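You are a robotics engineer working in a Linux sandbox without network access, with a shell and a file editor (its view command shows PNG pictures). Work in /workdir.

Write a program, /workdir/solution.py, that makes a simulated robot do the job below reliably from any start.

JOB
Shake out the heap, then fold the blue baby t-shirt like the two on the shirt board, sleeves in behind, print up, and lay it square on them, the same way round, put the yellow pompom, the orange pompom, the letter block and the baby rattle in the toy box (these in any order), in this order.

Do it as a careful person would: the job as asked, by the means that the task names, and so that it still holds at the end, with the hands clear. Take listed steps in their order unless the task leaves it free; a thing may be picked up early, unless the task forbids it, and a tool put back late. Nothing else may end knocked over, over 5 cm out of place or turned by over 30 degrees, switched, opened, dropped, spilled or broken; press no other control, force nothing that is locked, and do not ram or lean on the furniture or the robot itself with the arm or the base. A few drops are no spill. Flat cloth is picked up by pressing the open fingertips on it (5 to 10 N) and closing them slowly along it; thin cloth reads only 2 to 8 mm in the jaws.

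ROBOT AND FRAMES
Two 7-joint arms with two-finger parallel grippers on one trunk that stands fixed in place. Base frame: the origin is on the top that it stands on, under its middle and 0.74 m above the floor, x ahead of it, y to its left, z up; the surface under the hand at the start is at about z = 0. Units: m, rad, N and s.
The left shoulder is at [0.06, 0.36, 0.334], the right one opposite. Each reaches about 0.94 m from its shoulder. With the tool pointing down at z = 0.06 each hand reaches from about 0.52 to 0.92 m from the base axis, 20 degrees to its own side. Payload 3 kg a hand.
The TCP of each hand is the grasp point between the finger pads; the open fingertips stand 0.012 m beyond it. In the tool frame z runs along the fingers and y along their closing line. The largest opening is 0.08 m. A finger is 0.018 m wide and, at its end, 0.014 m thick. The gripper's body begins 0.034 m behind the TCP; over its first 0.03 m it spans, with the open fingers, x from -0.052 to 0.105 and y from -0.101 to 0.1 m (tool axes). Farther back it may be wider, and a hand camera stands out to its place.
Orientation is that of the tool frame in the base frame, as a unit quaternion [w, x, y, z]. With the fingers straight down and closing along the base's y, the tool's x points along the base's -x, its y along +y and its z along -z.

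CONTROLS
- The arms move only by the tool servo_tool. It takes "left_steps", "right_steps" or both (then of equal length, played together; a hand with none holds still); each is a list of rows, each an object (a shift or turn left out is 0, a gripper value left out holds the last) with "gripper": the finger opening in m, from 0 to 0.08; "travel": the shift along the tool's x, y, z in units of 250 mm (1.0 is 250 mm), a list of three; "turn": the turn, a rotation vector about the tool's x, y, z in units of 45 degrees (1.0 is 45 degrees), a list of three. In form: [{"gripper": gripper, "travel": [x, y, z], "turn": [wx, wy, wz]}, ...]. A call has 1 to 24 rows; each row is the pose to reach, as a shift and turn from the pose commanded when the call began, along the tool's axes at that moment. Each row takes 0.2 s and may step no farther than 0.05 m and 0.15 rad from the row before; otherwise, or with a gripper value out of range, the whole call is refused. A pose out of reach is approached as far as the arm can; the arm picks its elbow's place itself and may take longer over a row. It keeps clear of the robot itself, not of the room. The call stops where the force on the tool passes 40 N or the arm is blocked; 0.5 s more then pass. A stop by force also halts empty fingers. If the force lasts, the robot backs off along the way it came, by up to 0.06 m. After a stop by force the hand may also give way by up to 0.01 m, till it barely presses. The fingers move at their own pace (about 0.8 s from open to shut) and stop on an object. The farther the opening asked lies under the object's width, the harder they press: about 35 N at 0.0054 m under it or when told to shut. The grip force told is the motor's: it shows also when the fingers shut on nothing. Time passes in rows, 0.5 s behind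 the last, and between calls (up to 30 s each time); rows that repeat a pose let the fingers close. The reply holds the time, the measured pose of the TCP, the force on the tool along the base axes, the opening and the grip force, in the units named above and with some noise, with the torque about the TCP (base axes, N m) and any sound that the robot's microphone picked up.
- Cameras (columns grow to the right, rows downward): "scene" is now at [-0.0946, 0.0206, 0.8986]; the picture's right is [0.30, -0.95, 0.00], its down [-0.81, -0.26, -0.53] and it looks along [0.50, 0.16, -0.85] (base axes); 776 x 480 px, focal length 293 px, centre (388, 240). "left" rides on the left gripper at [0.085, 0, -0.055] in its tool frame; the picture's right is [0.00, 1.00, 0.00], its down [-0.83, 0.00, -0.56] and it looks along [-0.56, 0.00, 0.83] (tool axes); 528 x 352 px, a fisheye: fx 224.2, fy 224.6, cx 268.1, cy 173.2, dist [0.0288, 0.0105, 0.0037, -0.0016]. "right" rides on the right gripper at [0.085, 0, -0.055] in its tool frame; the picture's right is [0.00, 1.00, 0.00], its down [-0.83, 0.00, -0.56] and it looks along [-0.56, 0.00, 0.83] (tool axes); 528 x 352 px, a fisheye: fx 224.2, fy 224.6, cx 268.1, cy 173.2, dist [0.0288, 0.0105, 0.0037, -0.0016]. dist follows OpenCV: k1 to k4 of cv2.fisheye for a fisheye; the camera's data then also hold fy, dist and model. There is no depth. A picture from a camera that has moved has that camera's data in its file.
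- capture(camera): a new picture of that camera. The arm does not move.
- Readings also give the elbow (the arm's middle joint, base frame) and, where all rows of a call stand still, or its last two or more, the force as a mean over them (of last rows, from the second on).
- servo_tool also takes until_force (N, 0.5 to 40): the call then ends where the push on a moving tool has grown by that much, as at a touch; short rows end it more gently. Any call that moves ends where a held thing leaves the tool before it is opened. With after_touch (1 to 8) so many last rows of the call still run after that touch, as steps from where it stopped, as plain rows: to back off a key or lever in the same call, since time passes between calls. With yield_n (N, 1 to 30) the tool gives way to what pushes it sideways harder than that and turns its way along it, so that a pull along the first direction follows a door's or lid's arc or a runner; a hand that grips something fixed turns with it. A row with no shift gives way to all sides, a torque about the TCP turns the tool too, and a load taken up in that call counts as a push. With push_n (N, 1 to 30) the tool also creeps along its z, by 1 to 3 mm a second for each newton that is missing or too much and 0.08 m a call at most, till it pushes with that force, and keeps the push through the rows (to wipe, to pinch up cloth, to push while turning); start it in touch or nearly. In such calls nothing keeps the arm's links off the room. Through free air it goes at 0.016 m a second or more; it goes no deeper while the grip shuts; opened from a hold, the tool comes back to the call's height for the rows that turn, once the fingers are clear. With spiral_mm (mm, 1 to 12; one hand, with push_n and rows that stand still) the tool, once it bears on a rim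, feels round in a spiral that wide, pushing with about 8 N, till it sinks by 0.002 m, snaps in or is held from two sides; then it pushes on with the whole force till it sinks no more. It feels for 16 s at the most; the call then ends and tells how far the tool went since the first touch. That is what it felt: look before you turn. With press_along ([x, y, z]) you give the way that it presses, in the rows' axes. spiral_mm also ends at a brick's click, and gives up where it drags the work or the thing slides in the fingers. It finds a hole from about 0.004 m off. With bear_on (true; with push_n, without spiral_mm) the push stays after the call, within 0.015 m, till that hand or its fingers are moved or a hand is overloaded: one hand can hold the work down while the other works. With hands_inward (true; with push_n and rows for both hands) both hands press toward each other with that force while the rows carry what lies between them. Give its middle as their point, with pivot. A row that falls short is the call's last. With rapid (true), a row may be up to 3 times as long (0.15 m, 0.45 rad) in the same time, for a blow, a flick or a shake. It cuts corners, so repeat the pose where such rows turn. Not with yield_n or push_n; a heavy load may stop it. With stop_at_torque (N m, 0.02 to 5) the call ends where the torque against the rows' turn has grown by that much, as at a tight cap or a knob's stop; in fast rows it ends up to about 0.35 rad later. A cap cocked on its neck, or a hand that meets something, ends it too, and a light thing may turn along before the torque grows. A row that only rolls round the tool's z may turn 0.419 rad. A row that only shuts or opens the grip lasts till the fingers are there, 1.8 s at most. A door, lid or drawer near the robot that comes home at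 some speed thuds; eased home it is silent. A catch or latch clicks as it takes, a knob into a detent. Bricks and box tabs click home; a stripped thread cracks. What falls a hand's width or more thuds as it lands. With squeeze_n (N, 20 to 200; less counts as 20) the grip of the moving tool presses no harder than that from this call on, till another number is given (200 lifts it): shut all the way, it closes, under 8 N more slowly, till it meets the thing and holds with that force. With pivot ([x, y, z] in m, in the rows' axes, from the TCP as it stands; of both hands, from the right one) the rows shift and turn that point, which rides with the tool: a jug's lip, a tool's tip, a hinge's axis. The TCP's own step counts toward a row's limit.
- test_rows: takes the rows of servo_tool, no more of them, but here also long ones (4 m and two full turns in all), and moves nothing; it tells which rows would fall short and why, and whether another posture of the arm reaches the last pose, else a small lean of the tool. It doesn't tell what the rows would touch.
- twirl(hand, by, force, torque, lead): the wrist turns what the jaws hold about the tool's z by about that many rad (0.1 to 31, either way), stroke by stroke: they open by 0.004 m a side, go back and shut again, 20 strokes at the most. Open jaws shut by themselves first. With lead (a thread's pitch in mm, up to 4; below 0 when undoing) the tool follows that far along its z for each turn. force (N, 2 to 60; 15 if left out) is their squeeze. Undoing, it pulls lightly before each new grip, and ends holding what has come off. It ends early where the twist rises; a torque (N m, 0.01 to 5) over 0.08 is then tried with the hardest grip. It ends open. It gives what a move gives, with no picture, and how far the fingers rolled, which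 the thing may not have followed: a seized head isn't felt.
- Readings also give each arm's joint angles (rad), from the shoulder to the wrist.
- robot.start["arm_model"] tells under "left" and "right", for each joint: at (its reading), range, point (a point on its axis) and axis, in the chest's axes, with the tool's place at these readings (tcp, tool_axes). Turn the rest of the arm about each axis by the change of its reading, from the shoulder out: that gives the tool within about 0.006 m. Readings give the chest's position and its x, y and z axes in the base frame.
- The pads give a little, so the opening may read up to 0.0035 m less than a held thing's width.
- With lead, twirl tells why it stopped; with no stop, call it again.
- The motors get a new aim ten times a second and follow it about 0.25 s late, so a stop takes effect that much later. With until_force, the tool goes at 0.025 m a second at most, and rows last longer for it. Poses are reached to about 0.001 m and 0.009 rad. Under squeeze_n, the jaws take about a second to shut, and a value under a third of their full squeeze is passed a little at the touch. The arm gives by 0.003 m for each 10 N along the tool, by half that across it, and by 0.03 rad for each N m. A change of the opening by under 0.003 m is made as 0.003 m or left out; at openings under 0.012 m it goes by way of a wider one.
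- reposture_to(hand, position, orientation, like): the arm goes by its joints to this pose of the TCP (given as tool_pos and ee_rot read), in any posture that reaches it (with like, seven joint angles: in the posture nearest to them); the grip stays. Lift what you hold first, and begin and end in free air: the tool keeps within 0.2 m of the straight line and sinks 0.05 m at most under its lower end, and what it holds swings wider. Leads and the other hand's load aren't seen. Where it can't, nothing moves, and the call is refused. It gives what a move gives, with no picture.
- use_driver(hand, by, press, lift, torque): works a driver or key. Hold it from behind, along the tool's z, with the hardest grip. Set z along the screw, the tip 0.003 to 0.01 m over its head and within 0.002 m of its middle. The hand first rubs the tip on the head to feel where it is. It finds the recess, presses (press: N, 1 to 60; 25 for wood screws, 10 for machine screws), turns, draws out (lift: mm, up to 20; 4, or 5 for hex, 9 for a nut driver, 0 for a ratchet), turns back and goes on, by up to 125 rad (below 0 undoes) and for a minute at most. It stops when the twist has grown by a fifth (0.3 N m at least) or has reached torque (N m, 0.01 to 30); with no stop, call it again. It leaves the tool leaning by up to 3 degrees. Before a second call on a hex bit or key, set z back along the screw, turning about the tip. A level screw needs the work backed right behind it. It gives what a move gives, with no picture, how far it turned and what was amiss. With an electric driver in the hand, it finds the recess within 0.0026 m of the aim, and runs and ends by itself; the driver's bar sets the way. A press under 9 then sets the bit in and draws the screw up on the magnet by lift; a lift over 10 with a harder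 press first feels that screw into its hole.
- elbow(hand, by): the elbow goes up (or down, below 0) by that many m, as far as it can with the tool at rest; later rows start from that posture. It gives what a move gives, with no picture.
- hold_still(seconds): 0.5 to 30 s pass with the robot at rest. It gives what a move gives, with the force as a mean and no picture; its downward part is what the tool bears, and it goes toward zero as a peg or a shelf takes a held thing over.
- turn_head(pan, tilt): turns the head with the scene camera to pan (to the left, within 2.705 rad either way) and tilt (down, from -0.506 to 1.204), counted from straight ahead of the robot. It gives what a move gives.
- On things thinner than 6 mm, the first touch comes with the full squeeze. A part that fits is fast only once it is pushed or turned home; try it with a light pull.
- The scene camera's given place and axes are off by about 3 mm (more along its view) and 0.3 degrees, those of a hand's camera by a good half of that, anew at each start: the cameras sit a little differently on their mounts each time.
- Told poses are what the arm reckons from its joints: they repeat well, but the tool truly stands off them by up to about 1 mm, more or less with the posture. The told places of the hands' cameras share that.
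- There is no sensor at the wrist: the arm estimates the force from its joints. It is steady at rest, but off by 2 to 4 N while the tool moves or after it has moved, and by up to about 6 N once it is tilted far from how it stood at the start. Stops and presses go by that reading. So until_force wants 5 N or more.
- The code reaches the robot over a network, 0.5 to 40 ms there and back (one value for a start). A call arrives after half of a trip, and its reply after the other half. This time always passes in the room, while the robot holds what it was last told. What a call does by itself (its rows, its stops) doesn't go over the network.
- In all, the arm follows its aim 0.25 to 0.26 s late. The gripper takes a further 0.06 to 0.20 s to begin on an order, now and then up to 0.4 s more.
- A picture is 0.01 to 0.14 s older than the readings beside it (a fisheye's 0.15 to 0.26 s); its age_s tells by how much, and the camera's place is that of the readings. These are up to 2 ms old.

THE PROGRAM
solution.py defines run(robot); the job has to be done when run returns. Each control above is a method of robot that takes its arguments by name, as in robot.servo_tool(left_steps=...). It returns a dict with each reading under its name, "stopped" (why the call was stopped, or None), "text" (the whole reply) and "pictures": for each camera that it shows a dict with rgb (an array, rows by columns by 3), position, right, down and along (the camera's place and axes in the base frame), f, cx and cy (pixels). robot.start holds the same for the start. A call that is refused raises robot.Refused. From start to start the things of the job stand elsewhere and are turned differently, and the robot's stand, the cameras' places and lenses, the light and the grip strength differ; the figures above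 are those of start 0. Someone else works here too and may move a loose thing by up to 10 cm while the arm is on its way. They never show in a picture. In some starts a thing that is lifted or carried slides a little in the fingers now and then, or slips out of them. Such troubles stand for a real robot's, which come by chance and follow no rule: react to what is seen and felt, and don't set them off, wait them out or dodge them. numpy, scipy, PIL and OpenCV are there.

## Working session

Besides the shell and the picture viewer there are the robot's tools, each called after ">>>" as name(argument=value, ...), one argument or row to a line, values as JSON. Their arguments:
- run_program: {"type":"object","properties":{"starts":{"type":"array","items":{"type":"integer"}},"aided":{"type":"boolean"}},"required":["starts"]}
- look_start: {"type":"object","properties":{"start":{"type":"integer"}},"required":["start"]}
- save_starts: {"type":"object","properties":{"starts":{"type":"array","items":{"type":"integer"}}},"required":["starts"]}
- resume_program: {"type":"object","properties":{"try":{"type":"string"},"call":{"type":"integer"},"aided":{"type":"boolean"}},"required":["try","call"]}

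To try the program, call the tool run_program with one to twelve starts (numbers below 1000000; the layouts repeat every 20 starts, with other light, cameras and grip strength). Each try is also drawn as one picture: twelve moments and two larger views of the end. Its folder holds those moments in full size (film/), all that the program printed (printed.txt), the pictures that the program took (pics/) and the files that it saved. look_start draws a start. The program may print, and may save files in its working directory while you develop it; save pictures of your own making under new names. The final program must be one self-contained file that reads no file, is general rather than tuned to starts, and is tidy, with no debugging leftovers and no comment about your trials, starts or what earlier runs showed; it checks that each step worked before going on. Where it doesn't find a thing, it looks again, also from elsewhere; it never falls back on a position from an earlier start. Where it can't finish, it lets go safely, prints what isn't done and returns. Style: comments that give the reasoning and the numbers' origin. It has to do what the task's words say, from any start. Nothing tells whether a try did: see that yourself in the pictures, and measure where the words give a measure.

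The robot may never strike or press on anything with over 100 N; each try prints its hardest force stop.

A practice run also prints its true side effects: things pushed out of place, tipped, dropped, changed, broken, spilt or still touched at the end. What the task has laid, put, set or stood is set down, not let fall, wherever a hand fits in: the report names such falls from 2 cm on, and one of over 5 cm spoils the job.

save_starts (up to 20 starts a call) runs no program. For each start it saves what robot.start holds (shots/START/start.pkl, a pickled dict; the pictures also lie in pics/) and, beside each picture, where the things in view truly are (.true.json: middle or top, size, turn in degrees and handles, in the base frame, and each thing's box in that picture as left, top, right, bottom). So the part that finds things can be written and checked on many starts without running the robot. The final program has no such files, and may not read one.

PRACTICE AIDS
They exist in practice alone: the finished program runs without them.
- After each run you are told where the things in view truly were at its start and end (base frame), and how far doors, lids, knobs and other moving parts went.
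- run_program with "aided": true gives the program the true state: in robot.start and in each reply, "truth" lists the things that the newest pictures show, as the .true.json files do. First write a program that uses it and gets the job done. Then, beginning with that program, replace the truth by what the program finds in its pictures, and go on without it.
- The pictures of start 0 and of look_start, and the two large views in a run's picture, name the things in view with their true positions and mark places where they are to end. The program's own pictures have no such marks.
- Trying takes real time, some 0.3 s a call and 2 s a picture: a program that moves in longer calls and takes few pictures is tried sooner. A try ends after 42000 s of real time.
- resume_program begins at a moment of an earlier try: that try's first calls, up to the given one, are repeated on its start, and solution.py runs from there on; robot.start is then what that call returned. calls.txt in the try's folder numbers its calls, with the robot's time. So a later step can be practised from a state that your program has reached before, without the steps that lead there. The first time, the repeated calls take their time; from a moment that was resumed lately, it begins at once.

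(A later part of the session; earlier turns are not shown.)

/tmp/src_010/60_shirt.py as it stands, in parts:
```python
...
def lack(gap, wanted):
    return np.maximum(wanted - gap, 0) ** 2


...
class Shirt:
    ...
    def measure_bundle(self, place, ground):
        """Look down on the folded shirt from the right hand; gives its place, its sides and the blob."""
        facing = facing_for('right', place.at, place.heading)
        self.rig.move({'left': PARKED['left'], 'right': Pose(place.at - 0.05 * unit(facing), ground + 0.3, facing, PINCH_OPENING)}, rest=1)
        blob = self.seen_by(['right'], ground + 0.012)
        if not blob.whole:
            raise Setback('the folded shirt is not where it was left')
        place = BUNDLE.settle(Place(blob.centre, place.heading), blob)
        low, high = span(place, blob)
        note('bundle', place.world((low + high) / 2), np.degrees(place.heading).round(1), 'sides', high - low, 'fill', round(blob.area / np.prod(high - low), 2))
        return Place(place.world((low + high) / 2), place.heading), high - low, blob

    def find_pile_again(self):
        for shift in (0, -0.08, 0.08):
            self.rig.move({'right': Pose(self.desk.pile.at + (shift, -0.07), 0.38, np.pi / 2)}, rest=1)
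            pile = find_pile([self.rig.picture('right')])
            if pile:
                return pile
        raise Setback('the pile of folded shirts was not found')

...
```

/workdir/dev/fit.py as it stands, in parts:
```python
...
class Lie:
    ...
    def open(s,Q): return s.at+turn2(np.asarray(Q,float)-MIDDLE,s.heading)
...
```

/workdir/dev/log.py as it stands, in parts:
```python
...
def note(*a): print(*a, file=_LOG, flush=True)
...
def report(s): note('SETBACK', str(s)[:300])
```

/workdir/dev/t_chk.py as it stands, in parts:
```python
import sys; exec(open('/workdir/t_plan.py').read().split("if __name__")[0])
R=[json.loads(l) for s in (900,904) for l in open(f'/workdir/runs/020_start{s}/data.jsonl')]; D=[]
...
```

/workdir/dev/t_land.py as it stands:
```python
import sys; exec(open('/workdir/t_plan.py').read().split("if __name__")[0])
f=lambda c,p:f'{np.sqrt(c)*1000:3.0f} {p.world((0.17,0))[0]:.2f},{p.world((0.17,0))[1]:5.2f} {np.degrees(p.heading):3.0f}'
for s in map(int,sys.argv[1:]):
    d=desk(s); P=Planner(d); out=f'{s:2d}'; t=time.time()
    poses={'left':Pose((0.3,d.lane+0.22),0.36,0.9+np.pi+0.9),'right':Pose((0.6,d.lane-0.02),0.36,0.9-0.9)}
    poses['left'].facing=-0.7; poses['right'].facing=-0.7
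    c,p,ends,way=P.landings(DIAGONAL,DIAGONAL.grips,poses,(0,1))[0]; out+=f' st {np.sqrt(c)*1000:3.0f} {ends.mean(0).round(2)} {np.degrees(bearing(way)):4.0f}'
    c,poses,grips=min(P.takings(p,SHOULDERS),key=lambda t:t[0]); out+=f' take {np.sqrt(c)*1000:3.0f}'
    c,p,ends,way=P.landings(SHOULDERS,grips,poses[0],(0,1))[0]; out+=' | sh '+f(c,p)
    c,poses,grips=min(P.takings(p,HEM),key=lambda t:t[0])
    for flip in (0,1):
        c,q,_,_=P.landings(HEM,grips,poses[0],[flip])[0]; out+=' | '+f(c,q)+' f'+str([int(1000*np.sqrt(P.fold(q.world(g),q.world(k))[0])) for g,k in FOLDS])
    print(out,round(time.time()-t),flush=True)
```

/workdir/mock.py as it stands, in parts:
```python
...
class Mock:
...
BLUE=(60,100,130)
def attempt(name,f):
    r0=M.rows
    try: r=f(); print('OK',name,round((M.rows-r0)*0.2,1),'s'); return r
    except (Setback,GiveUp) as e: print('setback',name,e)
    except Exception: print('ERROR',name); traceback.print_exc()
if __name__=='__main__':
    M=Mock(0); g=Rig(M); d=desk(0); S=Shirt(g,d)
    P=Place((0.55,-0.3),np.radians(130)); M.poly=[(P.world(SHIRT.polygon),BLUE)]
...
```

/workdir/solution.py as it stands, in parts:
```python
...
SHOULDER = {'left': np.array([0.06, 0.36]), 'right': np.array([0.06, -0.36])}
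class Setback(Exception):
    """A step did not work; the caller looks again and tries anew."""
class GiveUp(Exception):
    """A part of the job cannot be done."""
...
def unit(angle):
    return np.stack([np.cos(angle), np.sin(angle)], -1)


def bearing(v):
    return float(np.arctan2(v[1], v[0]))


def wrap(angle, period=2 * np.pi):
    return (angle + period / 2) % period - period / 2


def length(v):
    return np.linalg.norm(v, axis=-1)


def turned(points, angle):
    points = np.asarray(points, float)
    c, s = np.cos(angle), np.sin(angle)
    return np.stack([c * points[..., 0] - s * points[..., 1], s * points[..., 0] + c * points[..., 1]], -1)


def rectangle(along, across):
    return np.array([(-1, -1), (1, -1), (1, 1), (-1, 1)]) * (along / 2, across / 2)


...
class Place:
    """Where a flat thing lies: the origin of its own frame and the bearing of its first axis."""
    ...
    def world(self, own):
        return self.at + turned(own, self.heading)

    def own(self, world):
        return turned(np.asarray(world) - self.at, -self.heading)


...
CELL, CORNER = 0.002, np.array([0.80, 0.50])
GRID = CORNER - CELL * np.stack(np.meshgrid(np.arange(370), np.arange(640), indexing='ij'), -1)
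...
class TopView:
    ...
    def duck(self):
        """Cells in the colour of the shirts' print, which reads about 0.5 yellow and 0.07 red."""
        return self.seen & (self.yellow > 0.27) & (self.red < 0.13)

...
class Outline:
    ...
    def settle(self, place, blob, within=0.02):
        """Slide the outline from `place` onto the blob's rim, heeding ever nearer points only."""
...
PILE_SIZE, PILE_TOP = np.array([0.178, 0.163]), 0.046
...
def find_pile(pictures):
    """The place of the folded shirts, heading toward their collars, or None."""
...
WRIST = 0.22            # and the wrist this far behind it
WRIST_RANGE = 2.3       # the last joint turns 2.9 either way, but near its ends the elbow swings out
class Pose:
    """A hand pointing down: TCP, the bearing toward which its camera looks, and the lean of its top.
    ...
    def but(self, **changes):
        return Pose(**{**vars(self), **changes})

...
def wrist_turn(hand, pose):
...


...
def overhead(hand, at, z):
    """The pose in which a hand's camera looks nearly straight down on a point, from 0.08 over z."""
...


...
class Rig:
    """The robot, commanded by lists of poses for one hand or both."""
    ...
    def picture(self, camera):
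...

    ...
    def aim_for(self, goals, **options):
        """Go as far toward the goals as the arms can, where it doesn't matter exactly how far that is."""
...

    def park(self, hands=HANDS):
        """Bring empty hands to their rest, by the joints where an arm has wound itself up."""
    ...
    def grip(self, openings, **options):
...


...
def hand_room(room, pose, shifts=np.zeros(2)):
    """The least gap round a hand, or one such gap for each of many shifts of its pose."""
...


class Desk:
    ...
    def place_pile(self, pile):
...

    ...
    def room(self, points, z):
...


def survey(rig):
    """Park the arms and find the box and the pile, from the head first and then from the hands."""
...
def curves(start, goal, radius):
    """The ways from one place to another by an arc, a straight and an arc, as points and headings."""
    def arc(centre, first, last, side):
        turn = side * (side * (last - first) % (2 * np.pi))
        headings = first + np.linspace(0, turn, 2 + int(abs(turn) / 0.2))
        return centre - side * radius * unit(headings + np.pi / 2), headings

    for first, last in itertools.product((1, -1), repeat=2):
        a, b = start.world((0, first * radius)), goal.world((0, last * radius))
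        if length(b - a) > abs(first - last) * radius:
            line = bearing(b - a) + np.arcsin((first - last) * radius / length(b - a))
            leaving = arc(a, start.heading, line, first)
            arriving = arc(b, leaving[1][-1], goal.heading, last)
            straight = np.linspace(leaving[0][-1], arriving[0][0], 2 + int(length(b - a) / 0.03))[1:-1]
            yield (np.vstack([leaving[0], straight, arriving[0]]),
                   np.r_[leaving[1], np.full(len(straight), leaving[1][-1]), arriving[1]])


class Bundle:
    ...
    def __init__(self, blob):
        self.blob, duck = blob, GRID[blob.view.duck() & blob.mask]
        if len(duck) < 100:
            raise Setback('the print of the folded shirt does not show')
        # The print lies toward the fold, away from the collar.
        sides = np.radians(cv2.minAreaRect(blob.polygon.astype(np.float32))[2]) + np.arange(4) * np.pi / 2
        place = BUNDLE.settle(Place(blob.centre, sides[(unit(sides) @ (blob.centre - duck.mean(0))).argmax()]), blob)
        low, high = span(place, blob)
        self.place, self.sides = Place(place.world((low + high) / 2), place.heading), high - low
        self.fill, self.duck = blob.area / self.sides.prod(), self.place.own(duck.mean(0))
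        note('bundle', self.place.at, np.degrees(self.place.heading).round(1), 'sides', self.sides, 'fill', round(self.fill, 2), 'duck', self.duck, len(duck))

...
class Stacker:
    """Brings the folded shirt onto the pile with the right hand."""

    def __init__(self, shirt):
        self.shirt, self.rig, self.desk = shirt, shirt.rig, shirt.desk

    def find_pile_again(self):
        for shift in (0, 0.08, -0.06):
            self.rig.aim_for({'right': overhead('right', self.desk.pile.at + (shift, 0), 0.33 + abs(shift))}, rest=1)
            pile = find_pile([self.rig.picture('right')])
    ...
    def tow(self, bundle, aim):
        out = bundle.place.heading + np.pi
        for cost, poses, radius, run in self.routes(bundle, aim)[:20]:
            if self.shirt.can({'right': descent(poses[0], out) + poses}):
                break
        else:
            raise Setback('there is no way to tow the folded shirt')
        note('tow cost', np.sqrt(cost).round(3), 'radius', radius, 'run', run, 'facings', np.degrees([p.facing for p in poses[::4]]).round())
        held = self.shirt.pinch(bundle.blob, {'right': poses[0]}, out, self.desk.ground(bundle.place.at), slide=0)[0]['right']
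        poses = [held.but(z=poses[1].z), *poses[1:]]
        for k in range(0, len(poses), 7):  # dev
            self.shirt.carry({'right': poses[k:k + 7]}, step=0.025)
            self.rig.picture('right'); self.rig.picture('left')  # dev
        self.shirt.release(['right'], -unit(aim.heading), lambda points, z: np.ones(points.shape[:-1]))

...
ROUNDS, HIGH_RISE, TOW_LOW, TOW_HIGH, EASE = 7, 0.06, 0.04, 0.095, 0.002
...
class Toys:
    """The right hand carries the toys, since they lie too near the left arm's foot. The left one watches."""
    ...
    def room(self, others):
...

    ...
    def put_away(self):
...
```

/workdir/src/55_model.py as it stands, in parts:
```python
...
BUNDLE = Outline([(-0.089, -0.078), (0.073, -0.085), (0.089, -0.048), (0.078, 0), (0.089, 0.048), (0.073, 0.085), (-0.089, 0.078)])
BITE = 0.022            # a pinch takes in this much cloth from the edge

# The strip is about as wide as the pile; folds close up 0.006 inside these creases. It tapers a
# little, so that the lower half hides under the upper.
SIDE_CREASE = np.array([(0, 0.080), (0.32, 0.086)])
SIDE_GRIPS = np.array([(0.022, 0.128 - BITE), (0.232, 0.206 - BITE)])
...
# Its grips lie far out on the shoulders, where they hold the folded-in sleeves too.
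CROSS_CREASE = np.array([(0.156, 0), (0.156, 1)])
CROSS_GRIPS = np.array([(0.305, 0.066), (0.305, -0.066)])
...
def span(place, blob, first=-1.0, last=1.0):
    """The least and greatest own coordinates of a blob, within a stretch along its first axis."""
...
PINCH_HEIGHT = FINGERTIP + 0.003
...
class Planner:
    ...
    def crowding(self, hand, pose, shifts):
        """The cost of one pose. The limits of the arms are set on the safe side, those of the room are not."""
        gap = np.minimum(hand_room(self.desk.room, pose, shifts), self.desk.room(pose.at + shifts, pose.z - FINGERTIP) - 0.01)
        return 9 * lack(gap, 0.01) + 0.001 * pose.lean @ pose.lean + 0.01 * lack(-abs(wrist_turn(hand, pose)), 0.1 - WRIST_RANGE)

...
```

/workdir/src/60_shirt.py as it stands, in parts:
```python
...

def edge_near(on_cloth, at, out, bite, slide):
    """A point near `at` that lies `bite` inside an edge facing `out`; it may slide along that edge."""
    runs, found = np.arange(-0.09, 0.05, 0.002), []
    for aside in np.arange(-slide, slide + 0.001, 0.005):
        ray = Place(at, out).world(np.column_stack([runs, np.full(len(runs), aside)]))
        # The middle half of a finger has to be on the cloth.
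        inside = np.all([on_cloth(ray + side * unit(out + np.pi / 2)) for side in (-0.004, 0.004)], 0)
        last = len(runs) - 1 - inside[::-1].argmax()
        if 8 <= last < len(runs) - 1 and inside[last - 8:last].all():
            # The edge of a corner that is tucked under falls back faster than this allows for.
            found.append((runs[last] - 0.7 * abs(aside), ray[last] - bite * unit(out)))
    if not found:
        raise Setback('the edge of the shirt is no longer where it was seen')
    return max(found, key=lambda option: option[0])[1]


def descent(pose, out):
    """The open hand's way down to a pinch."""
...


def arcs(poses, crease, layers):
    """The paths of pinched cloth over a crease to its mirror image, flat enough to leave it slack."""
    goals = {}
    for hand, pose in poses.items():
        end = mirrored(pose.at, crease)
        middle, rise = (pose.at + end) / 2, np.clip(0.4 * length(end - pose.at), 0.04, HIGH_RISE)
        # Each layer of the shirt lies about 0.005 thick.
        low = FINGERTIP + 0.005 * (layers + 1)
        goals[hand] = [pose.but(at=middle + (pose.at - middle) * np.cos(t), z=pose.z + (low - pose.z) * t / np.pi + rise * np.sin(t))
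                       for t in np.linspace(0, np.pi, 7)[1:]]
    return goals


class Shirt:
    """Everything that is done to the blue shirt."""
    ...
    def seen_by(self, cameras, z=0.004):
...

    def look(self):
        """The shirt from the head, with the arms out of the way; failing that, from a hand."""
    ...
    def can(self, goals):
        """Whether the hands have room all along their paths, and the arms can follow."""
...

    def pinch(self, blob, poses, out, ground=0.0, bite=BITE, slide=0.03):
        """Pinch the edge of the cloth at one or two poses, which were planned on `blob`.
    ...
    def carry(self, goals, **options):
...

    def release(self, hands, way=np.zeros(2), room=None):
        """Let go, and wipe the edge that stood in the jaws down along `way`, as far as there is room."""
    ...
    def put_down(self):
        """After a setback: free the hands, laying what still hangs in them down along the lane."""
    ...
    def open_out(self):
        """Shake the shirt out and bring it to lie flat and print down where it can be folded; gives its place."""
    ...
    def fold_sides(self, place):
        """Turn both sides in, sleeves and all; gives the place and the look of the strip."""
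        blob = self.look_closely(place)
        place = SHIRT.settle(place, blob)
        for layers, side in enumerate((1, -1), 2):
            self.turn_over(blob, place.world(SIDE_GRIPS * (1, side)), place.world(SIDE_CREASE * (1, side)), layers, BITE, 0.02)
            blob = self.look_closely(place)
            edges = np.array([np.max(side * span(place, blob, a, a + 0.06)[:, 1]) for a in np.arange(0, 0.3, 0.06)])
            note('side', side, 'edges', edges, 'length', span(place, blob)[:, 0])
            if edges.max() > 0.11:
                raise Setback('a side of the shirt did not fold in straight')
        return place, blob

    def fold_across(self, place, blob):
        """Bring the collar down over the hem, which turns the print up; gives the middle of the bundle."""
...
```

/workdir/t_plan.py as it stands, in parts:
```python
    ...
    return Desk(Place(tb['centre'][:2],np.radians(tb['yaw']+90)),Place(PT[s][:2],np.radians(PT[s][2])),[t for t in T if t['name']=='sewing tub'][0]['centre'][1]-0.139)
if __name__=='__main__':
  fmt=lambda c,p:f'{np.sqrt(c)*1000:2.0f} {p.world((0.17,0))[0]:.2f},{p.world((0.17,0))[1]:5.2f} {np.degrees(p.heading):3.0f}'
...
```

```bash
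cd /workdir; cat > src/65_stack.py <<'E'


# ---------------------------------------------------------------- onto the pile

# The left hand doesn't reach the pile, and hung from one hand for long the folded shirt falls open. So the
# right hand tows it by the middle of its fold to the far end of the pile and lifts it only for the last hop.
# It follows like a trailer whose axle is the middle of the part that still lies on the desk. By the axle's way
# to go, these are the hand's height and its lead over the axle, from the catenary of 0.15 of dragged cloth.
TO_GO, TOW_HEIGHTS, TOW_LEADS = (0, 0.06, 0.12, 0.2), (0.197, 0.14, 0.095, 0.04), (0.02, 0.05, 0.085, 0.11)
TOW_END = 0.11          # the axle stops on the pile's axis, 0.02 short of its far end
# Dragged cloth would take the top shirt along, so the hand comes down on an arc round the collar end.
# These are its distances from the last point and its heights over the pile.
HOP = np.array([(0.115, 0.151), (0.085, 0.136), (0.06, 0.116), (0.03, 0.084), (0.015, 0.062), (0, 0.027)])


def curves(start, goal, radii):
    """The ways from one place to another by an arc, a straight and an arc, as points and headings."""
    def arc(centre, first, last, radius):
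        turn = np.sign(radius) * (np.sign(radius) * (last - first) % (2 * np.pi))
        headings = first + np.linspace(0, turn, 2 + int(abs(turn) / 0.1))
        return centre - radius * unit(headings + np.pi / 2), headings

    for first, last in itertools.product((*radii, *-np.array(radii)), repeat=2):
        a, b = start.world((0, first)), goal.world((0, last))
        if length(b - a) > abs(first - last):
            line = bearing(b - a) + np.arcsin((first - last) / length(b - a))
            leaving = arc(a, start.heading, line, first)
            arriving = arc(b, leaving[1][-1], goal.heading, last)
            straight = np.linspace(leaving[0][-1], arriving[0][0], 2 + int(length(b - a) / 0.01))[1:-1]
            yield (np.vstack([leaving[0], straight, arriving[0]]),
                   np.r_[leaving[1], np.full(len(straight), leaving[1][-1]), arriving[1]])


def towing(at, z, facing):
    """A pose of the right hand; close to its own foot the arm gets down only with the tool's top leaning outward."""
    arm = at - SHOULDER['right']
    lean = np.clip((0.31 - length(arm)) / WRIST, 0, 0.45)
    # The lean dips one end of the gripper's body, which has to stay off the cloth.
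    return Pose(at, z + 0.025 * lean, facing, 0, lean * unit(bearing(arm)))


class Bundle:
    """The folded shirt as a hand's camera sees it from above."""

    def __init__(self, blob):
        self.blob, duck = blob, GRID[blob.view.duck() & blob.mask]
        if len(duck) < 100:
            raise Setback('the print of the folded shirt does not show')
        # The print lies toward the fold, away from the collar.
        sides = np.radians(cv2.minAreaRect(blob.polygon.astype(np.float32))[2]) + np.arange(4) * np.pi / 2
        place = BUNDLE.settle(Place(blob.centre, sides[(unit(sides) @ (blob.centre - duck.mean(0))).argmax()]), blob)
        low, high = span(place, blob)
        self.place, self.sides = Place(place.world((low + high) / 2), place.heading), high - low
        self.fill, self.duck = blob.area / self.sides.prod(), self.place.own(duck.mean(0))
        self.grip = np.array([BITE - self.sides[0] / 2, 0])
        note('bundle', self.place.at, np.degrees(self.place.heading).round(1), 'sides', self.sides, 'fill', round(self.fill, 2), 'duck', self.duck, len(duck))

    def neat(self):
        """Of the pile's size, filling its rectangle and with the print in the middle; 0.025 is what the job allows."""
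        return np.abs(self.sides - PILE_SIZE).max() < 0.022 and self.fill > 0.88 and abs(self.duck[1]) < 0.02

    def lies_on(self, pile):
        """Whether it lies square on the pile; the job allows edges 0.025 inside the pile's or 0.015 over them."""
        over = span(pile, self.blob) * [[-1], [1]] - PILE_SIZE / 2
        note('over', over.ravel(), 'turn', np.degrees(wrap(self.place.heading - pile.heading)).round(1))
        return -0.022 < over.min() and over.max() < 0.014 and abs(wrap(self.place.heading - pile.heading)) < 0.17


class Stacker:
    """Brings the folded shirt onto the pile with the right hand."""

    def __init__(self, shirt):
        self.shirt, self.rig, self.desk = shirt, shirt.rig, shirt.desk

    def find_pile_again(self):
        for shift in (0, 0.08, -0.06):
            self.rig.aim_for({'right': overhead('right', self.desk.pile.at + (shift, 0), 0.32 + abs(shift))}, rest=1)
            pile = find_pile([self.rig.picture('right')])
            if pile:
                # A print that lies astray on the board may suggest the wrong end for the collars.
                return self.desk.place_pile(Place(pile.at, self.desk.pile.heading + wrap(pile.heading - self.desk.pile.heading, np.pi)))
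        raise Setback('the pile of folded shirts was not found')

    def look_at(self, middle):
        for _ in range(2):
            self.rig.aim_for({'right': overhead('right', middle, self.desk.ground(middle) + 0.274)}, rest=1)
            blob = self.shirt.seen_by(['right'], self.desk.ground(middle) + 0.012)
            if blob.whole and length(blob.centre - middle) < 0.06:
                return Bundle(blob)
            middle = blob.centre
        raise Setback('the folded shirt is not where it was left')

    def hop(self, place, grip, facing):
        """The hand's poses for laying the hanging bundle at a place on the pile."""
        return [towing(place.world(grip + (back, 0)), PILE_TOP + z, facing) for back, z in HOP]

    def routes(self, bundle):
        """Ways to tow the bundle over the desk till it hangs at the far end of the pile, cheapest first.

        Each is its cost and the hand's points, heights and headings, about one row apart.
        """
        start = Place(bundle.place.world(bundle.grip + (TOW_LEADS[-1], 0)), bundle.place.heading + np.pi)
        goal, found = Place(self.desk.pile.world((TOW_END, 0)), self.desk.pile.heading + np.pi), []
        for axles, headings in curves(start, goal, (0.12, 0.09, 0.06, 0.04)):
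            steps, turns = length(np.diff(axles, axis=0)), np.abs(np.diff(headings))
            gone = np.r_[0, np.cumsum(steps)]
            to_go = np.maximum(gone[-1] - gone, TO_GO[-1] - 3 * gone)
            heights, leads = np.interp(to_go, TO_GO, TOW_HEIGHTS), np.interp(to_go, TO_GO, TOW_LEADS)
            grips = axles + leads[:, None] * unit(headings)
            # The sides of the cloth trail from the fold to 0.04 behind the axle; the hop takes it over the pile.
            sides = np.concatenate([at[:, None] + turned([(0, -0.08), (0, 0), (0, 0.08)], headings[:, None])
                                    for at in (axles + 1.2 * (grips - axles), axles, axles - 0.4 * (grips - axles))], 1)
            lifted = np.repeat(np.column_stack([heights - 0.07, 0 * heights, 0 * heights]), 3, 1)
            gaps = self.desk.room(sides, np.maximum(lifted, 0.01)).min(1)
            # Wide bends keep the bundle in shape.
            cost = lack(gaps.min(), 0.008) + 1e-6 * (turns ** 2 / (steps + 1e-6)).sum() + 1e-4 * gone[-1]
            rows = np.r_[0, np.cumsum(np.maximum(length(np.diff(np.c_[grips, heights], axis=0)) / 0.027, turns / 0.11) + 1e-9)]
            picked = np.linspace(0, rows[-1], int(rows[-1]) + 2)
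            found.append((cost, np.column_stack([np.interp(picked, rows, values) for values in (*grips.T, heights, headings)])))
        return sorted(found, key=lambda route: route[0])

    def tows(self, bundle):
        """The hand's paths from the pinch to the release, best first, and whether they end on the pile."""
        pile, found = self.desk.pile, []
        for side in (np.pi / 2, -np.pi / 2):
            if self.desk.ground(bundle.place.at):
                ways = [(0, self.hop(bundle.place, bundle.grip, bundle.place.heading + np.pi + side)[::-1])]
            else:
                ways = [(cost, [towing(row[:2], row[2], row[3] + side) for row in route]) for cost, route in self.routes(bundle)[:25]]
            for cost, poses in ways:
                poses = poses + self.hop(pile, bundle.grip, poses[-1].facing + wrap(pile.heading + np.pi + side - poses[-1].facing))
                twists = np.unwrap([wrist_turn('right', pose) for pose in poses])
                whole = np.abs(twists).max() < WRIST_RANGE + 0.2
                if not whole:
                    # The wrist can't make all of the turn: the bundle is let go on the way and taken anew.
                    poses = [pose for pose, _ in itertools.takewhile(
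                        lambda item: abs(item[1]) < WRIST_RANGE and item[0].z < 0.055, zip(poses, twists))]
                if whole or len(poses) > 8:
                    poses[0] = poses[0].but(z=self.desk.ground(bundle.place.at) + PINCH_HEIGHT)
                    cost += 9 * lack(min(hand_room(self.desk.room, pose) for pose in poses[::2]), 0.012)
                    found.append((cost + 0.03 ** 2 * (not whole), poses, whole))
        return sorted(found, key=lambda tow: tow[0])

    def tow(self, bundle):
        """Tow the bundle onto the pile, or a part of the way; gives where its middle should then be."""
        out, ground = bundle.place.heading + np.pi, self.desk.ground(bundle.place.at)
        for cost, poses, whole in self.tows(bundle)[:20]:
            if self.shirt.can({'right': descent(poses[0], out) + poses}):
                break
        else:
            raise Setback('there is no way to tow the folded shirt')
        note('tow cost', np.sqrt(cost).round(3), whole, 'path', [(self.desk.pile.own(p.at).round(2).tolist(), round(p.z, 2), round(np.degrees(wrap(p.facing - poses[-1].facing)))) for p in poses[::5]])
        held = self.shirt.pinch(bundle.blob, {'right': poses[0]}, out, ground, slide=0)[0]['right']
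        if length(held.at - poses[0].at) > 0.02:
            raise Setback('the folded shirt has been moved')
        poses = [held.but(z=held.z + 0.02), *poses[1:]]
        # The hop has a call to itself, so that the bundle hangs no longer than it must.
        for part in (poses[:-22], poses[-22:]):
            if part:
                self.shirt.carry({'right': part}, step=0.05)
                self.rig.picture('right')  # dev
        way = unit(out + poses[-1].facing - poses[0].facing)
        self.shirt.release(['right'], way, (lambda points, z: np.ones(points.shape[:-1])) if whole else None)
        return poses[-1].at + bundle.grip[0] * way

    def stack(self, middle, fussy):
        """Bring the bundle at `middle` to lie square on the pile. If `fussy`, an untidy one is a setback at once."""
        self.rig.park()
        for _ in range(5):
            self.find_pile_again()
            bundle = self.look_at(middle)
            on_pile = bundle.lies_on(self.desk.pile)
            if not bundle.neat() and (fussy or on_pile):
                raise Setback('the shirt is not folded neatly')
            if on_pile:
                return
            try:
                middle = self.tow(bundle)
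            except Setback as setback:
                report(setback)
                self.shirt.put_down()
                middle = self.shirt.look().centre
        raise Setback('the folded shirt does not come to lie square on the pile')
E
cat > src/80_main.py <<'E'


# ---------------------------------------------------------------- the job

def fold_and_stack(rig, desk):
    shirt = Shirt(rig, desk)
    for tries_left in range(FOLDINGS - 1, -1, -1):
        try:
            place, blob = shirt.fold_sides(shirt.open_out())
            return Stacker(shirt).stack(shirt.fold_across(place, blob), fussy=tries_left > 0)
        except Setback as setback:
            report(setback)
            shirt.put_down()
    raise GiveUp('the shirt does not lie neatly folded on the pile')


def box_toys(rig, desk):
    Toys(rig, desk).put_away()


def run(robot):
    rig = Rig(robot)
    try:
        desk = survey(rig)
    except (Setback, GiveUp) as trouble:
        print(f'Nothing is done: {trouble}.')
        return
    for step, job in ((fold_and_stack, 'the shirt'), (box_toys, 'the toys')):
        try:
            step(rig, desk)
        except (Setback, GiveUp) as trouble:
            print(f'Not done with {job}: {trouble}.')
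    with contextlib.suppress(Setback):
        rig.park()
E
python3 - <<'E'
import re
p='/workdir/src/55_model.py'; s=open(p).read()
s=s.replace("""folds close up 0.006 inside these creases. It tapers a
# little, so that the lower half hides under the upper.
SIDE_CREASE = np.array([(0, 0.080), (0.32, 0.086)])""","""folds close up 0.01 inside these creases. It tapers a
# little, so that the lower half hides under the upper.
SIDE_CREASE = np.array([(0, 0.083), (0.32, 0.092)])""")
s=s.replace("CROSS_CREASE = np.array([(0.156, 0), (0.156, 1)])","CROSS_CREASE = np.array([(0.158, 0), (0.158, 1)])")
s=s.replace("return 9 * lack(gap, 0.01) + 0.001","return 9 * lack(gap, 0.014) + 0.001")
open(p,'w').write(s)
p='/workdir/src/60_shirt.py'; s=open(p).read()
s=s.replace("0.04, HIGH_RISE)","0.04, 0.09)")
s=s.replace("""

def edge_near(""","""

ROUNDS, FOLDINGS = 12, 4    # the shirt is taken up this often at most to get it flat, and folded this often


def edge_near(""",1)
s=s.replace("edges.max() > 0.11","edges.max() > 0.112")
open(p,'w').write(s)
E
cat > build.sh <<'E'
#!/bin/sh
cat src/[1-8]*.py dev/log.py dev/$1.py > solution.py && python3 -m pyflakes solution.py 2>/dev/null; python3 -c "import ast;ast.parse(open('solution.py').read())" && wc -l solution.py
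E
cat > dev/t_tow.py <<'E'
import sys; exec(open('/workdir/t_plan.py').read().split("if __name__")[0])
class O: pass
S=2.2; tiles=[]
def px(p): return np.round((CORNER-np.asarray(p))[...,::-1]/CELL/S*1.0-(60,-10)).astype(np.int32)
for s in map(int,sys.argv[1:]):
    d=desk(s); K=Stacker.__new__(Stacker); K.desk=d; row=[]
    for h in (0,45,90,135,180,225,270,315):
        h=np.radians(h); b=O(); b.sides=PILE_SIZE; b.grip=np.array([BITE-0.086,0]); b.place=Place(np.array((0.43,d.lane))-0.09*unit(h),h+np.pi)
        t=time.time(); R=K.tows(b); im=np.full((175,230,3),255,np.uint8)
        for pl,si,top in [*d.blocks,(d.pile,PILE_SIZE,0)]: cv2.polylines(im,[px(pl.world(rectangle(*si)))],True,(0,0,0),1)
        if R:
            c,poses,whole=R[0]; side=np.sign(wrap(poses[0].facing-h))
            for p in poses[::4]+poses[-1:]:
                if p.z<0.09: cv2.polylines(im,[px(Place(p.at,p.facing-side*np.pi/2).world([(0.02,0.08),(0.02,-0.08),(-0.15,-0.08),(-0.15,0.08)]))],True,(230,170,120),1)
            cv2.polylines(im,[px([p.at for p in poses])],False,(0,0,255),1)
            cv2.putText(im,f'{s} h{np.degrees(h):.0f} c{np.sqrt(c):.3f} n{len(poses)} {"" if whole else "PART"}',(2,170),0,0.4,(0,0,0))
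        row.append(im)
    tiles.append(np.hstack(row))
cv2.imwrite('/workdir/pics/tow.png',np.vstack(tiles)); print(time.time()-t)
E
python3 dev/t_tow.py 2 7 8 18 5 16
```

```text
0.2532613277435303
```

View /workdir/pics/tow.png

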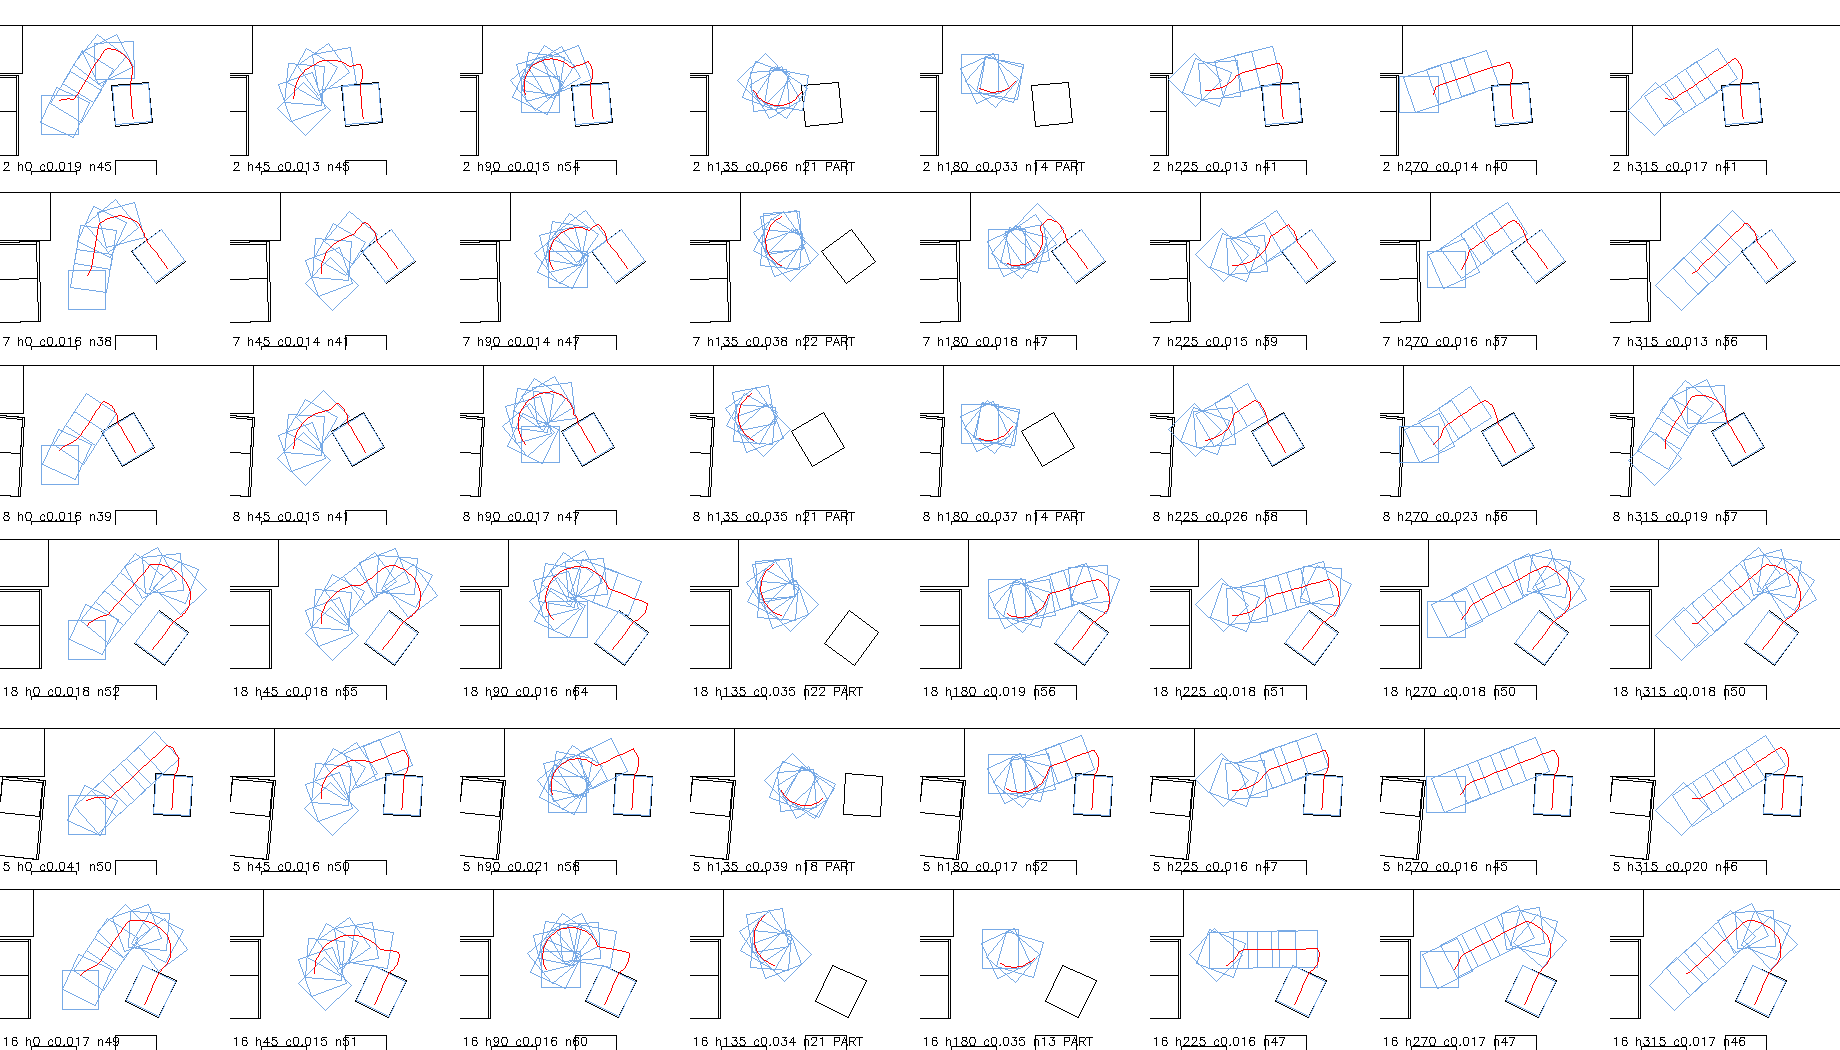

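```bash
cd /workdir; (timeout 550 python3 dev/t_land.py 0 2 5 7 8 17 18 10 > /tmp/a.txt &) ; timeout 550 python3 dev/t_land.py 16 1 4 13 3 9 14 19 > /tmp/b.txt; sleep 5; cat /tmp/a.txt /tmp/b.txt
```

```text
 0 st  10 [ 0.35 -0.25] -124 take   2 | sh   6 0.42,-0.20 210 |  32 0.46,-0.23 240 f[5, 11, 27] |  49 0.42,-0.20  70 f[31, 17, 34] 15
 2 st  10 [ 0.44 -0.17]  -86 take   2 | sh  18 0.50,-0.09   0 |  82 0.36,-0.05 290 f[33, 49, 38] |  88 0.40,-0.05 270 f[19, 25, 41] 14
 5 st  13 [ 0.31 -0.26] -124 take   6 | sh  15 0.38,-0.19 180 |  61 0.44,-0.21 250 f[12, 24, 44] |  76 0.40,-0.21  80 f[46, 14, 54] 16
 7 st  17 [ 0.49 -0.27]  -76 take   6 | sh  13 0.42,-0.18 310 |  83 0.38,-0.16 310 f[61, 28, 33] |  67 0.40,-0.14 260 f[19, 19, 41] 17
 8 st  10 [ 0.46 -0.19]  -86 take   2 | sh  14 0.34,-0.05 190 |  84 0.38,-0.07 110 f[40, 25, 29] |  71 0.40,-0.08  30 f[45, 33, 29] 15
17 st  18 [ 0.48 -0.27]  -86 take   2 | sh   9 0.54,-0.14   0 |  82 0.36,-0.15 330 f[18, 49, 42] |  61 0.48,-0.15 250 f[0, 13, 34] 16
18 st  10 [ 0.37 -0.26] -124 take   2 | sh   7 0.54,-0.21   0 |  66 0.42,-0.21  70 f[32, 20, 49] |  48 0.48,-0.20 240 f[5, 9, 31] 16
10 st   7 [ 0.46 -0.17]  -86 take   2 | sh   4 0.54,-0.09   0 |  49 0.46,-0.11  70 f[8, 5, 40] |  45 0.48,-0.10 240 f[0, 7, 29] 14
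16 st  10 [ 0.37 -0.24] -124 take   2 | sh   6 0.52,-0.11 340 |  52 0.40,-0.15  70 f[24, 0, 41] |  39 0.46,-0.15 240 f[0, 7, 21] 15
 1 st  16 [ 0.47 -0.26]  -76 take   6 | sh  16 0.38,-0.16 170 |  66 0.40,-0.15 260 f[13, 23, 37] |  70 0.38,-0.17 320 f[33, 35, 30] 15
 4 st  15 [ 0.49 -0.24]  -76 take   4 | sh  19 0.36,-0.09 110 |  78 0.38,-0.12 260 f[22, 34, 43] |  85 0.36,-0.10 280 f[35, 36, 37] 19
13 st   8 [ 0.47 -0.18]  -76 take   4 | sh   8 0.40,-0.10 160 |  53 0.40,-0.09 230 f[0, 10, 26] |  49 0.38,-0.08  40 f[15, 31, 29] 15
 3 st  10 [ 0.35 -0.25] -124 take   2 | sh   6 0.50,-0.18  30 |  44 0.42,-0.19  70 f[28, 10, 31] |  29 0.44,-0.20 230 f[0, 7, 17] 15
 9 st  10 [ 0.37 -0.26] -124 take   2 | sh   7 0.52,-0.23  20 |  61 0.42,-0.21  70 f[32, 20, 49] |  38 0.46,-0.20 240 f[0, 13, 18] 19
14 st  10 [ 0.35 -0.25] -124 take   2 | sh   6 0.48,-0.16 320 |  40 0.38,-0.13  40 f[22, 17, 24] |  29 0.46,-0.20 240 f[0, 13, 22] 16
19 st  10 [ 0.49 -0.24]  -76 take   3 | sh   7 0.54,-0.19   0 |  48 0.38,-0.14  40 f[19, 31, 24] |  45 0.44,-0.20 230 f[0, 7, 28] 17
```

```bash
cd /workdir; cat > dev/m_stack.py <<'E'
src=open('/workdir/mock.py').read(); exec(src[:src.index("if __name__=='__main__':\n    M=")])
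M=Mock(0); g=Rig(M); d=desk(0); S=Shirt(g,d); K=Stacker(S)
duck=lambda P:(P.world(0.025*unit(np.arange(12)*np.pi/6)+(-0.04,0)),(200,180,50))
for h,at in ((250,(0.42,-0.26)),(50,(0.52,-0.15)),(320,(0.45,-0.2)),(10,d.pile.at+(0.02,0.01))):
    P=Place(at,np.radians(h)); M.z=d.ground(P.at)+0.012; M.poly=[(P.world(BUNDLE.polygon),BLUE),duck(P)]
    b=attempt('look',lambda:K.look_at(P.at)); print(b.neat(),b.lies_on(d.pile))
    print(attempt('tow',lambda:K.tow(b)),d.pile.at)
E
python3 dev/m_stack.py 2>&1 | cut -c1-420
cat > dev/w.py <<'E'
import traceback
def run(robot):
    global ROUNDS, FOLDINGS
    ROUNDS, FOLDINGS = 8, 1
    g=Rig(robot)
    try:
        d=survey(g); note('box',d.box.at,d.box.heading,'pile',d.pile.at,d.pile.heading,'lane',d.lane)
        fold_and_stack(g,d); note('DONE')
    except Exception as e:
        note('FAILED',traceback.format_exc()[-300:] if not isinstance(e,(GiveUp,Setback)) else e)
    g.park(); g.picture('scene')
E
./build.sh w
```

```text
bundle [ 0.42  -0.259] 250.0 sides [0.175 0.166] fill 0.98 duck [-0.038  0.   ] 481
OK look 1.9 s
over [ 0.025 -0.268 -0.003  0.309] turn -113.0
True False
tow cost 0.014 True path [([0.01, 0.35], 0.01, -113), ([0.09, 0.35], 0.04, -144), ([0.15, 0.31], 0.04, -176), ([0.19, 0.24], 0.04, 153), ([0.19, 0.16], 0.04, 121), ([0.17, 0.07], 0.04, 100), ([0.18, -0.01], 0.11, 94), ([0.14, -0.01], 0.14, 63), ([0.11, -0.01], 0.17, 31), ([0.09, -0.0], 0.2, 0), ([-0.05, -0.0], 0.11, 0)]
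OK tow 24.4 s
[ 0.449 -0.544] [ 0.449 -0.544]
bundle [ 0.519 -0.151] 50.0 sides [0.175 0.166] fill 0.98 duck [-0.038  0.   ] 476
OK look 3.9 s
over [-0.072 -0.361  0.108  0.413] turn 47.0
True False
tow cost 0.014 True path [([0.05, 0.34], 0.01, 47), ([0.08, 0.27], 0.04, 78), ([0.13, 0.21], 0.04, 105), ([0.17, 0.08], 0.04, 105), ([0.18, -0.0], 0.11, 100), ([0.15, -0.01], 0.13, 69), ([0.12, -0.01], 0.16, 37), ([0.09, -0.0], 0.19, 6), ([-0.04, 0.0], 0.13, 0)]
OK tow 19.9 s
[ 0.449 -0.544] [ 0.449 -0.544]
bundle [ 0.449 -0.199] 320.1 sides [0.175 0.166] fill 0.98 duck [-0.039 -0.   ] 476
OK look 3.9 s
over [ 0.002 -0.32   0.035  0.371] turn -42.9
True False
tow cost 0.034 False path [([-0.03, 0.39], 0.01, 131), ([0.0, 0.45], 0.04, 99), ([0.06, 0.48], 0.04, 68), ([0.13, 0.48], 0.04, 37), ([0.19, 0.44], 0.04, 6)]
OK tow 14.0 s
[ 0.556 -0.115] [ 0.449 -0.544]
bundle [ 0.468 -0.534] 10.0 sides [0.175 0.166] fill 0.98 duck [-0.039  0.   ] 473
OK look 3.3 s
over [-0.016 -0.005  0.021  0.016] turn 7.0
True False
tow cost 0.0 True path [([-0.05, 0.0], 0.06, 7), ([0.07, 0.01], 0.2, 7), ([-0.05, 0.0], 0.11, 0)]
OK tow 13.0 s
[ 0.449 -0.544] [ 0.449 -0.544]
1719 solution.py
```

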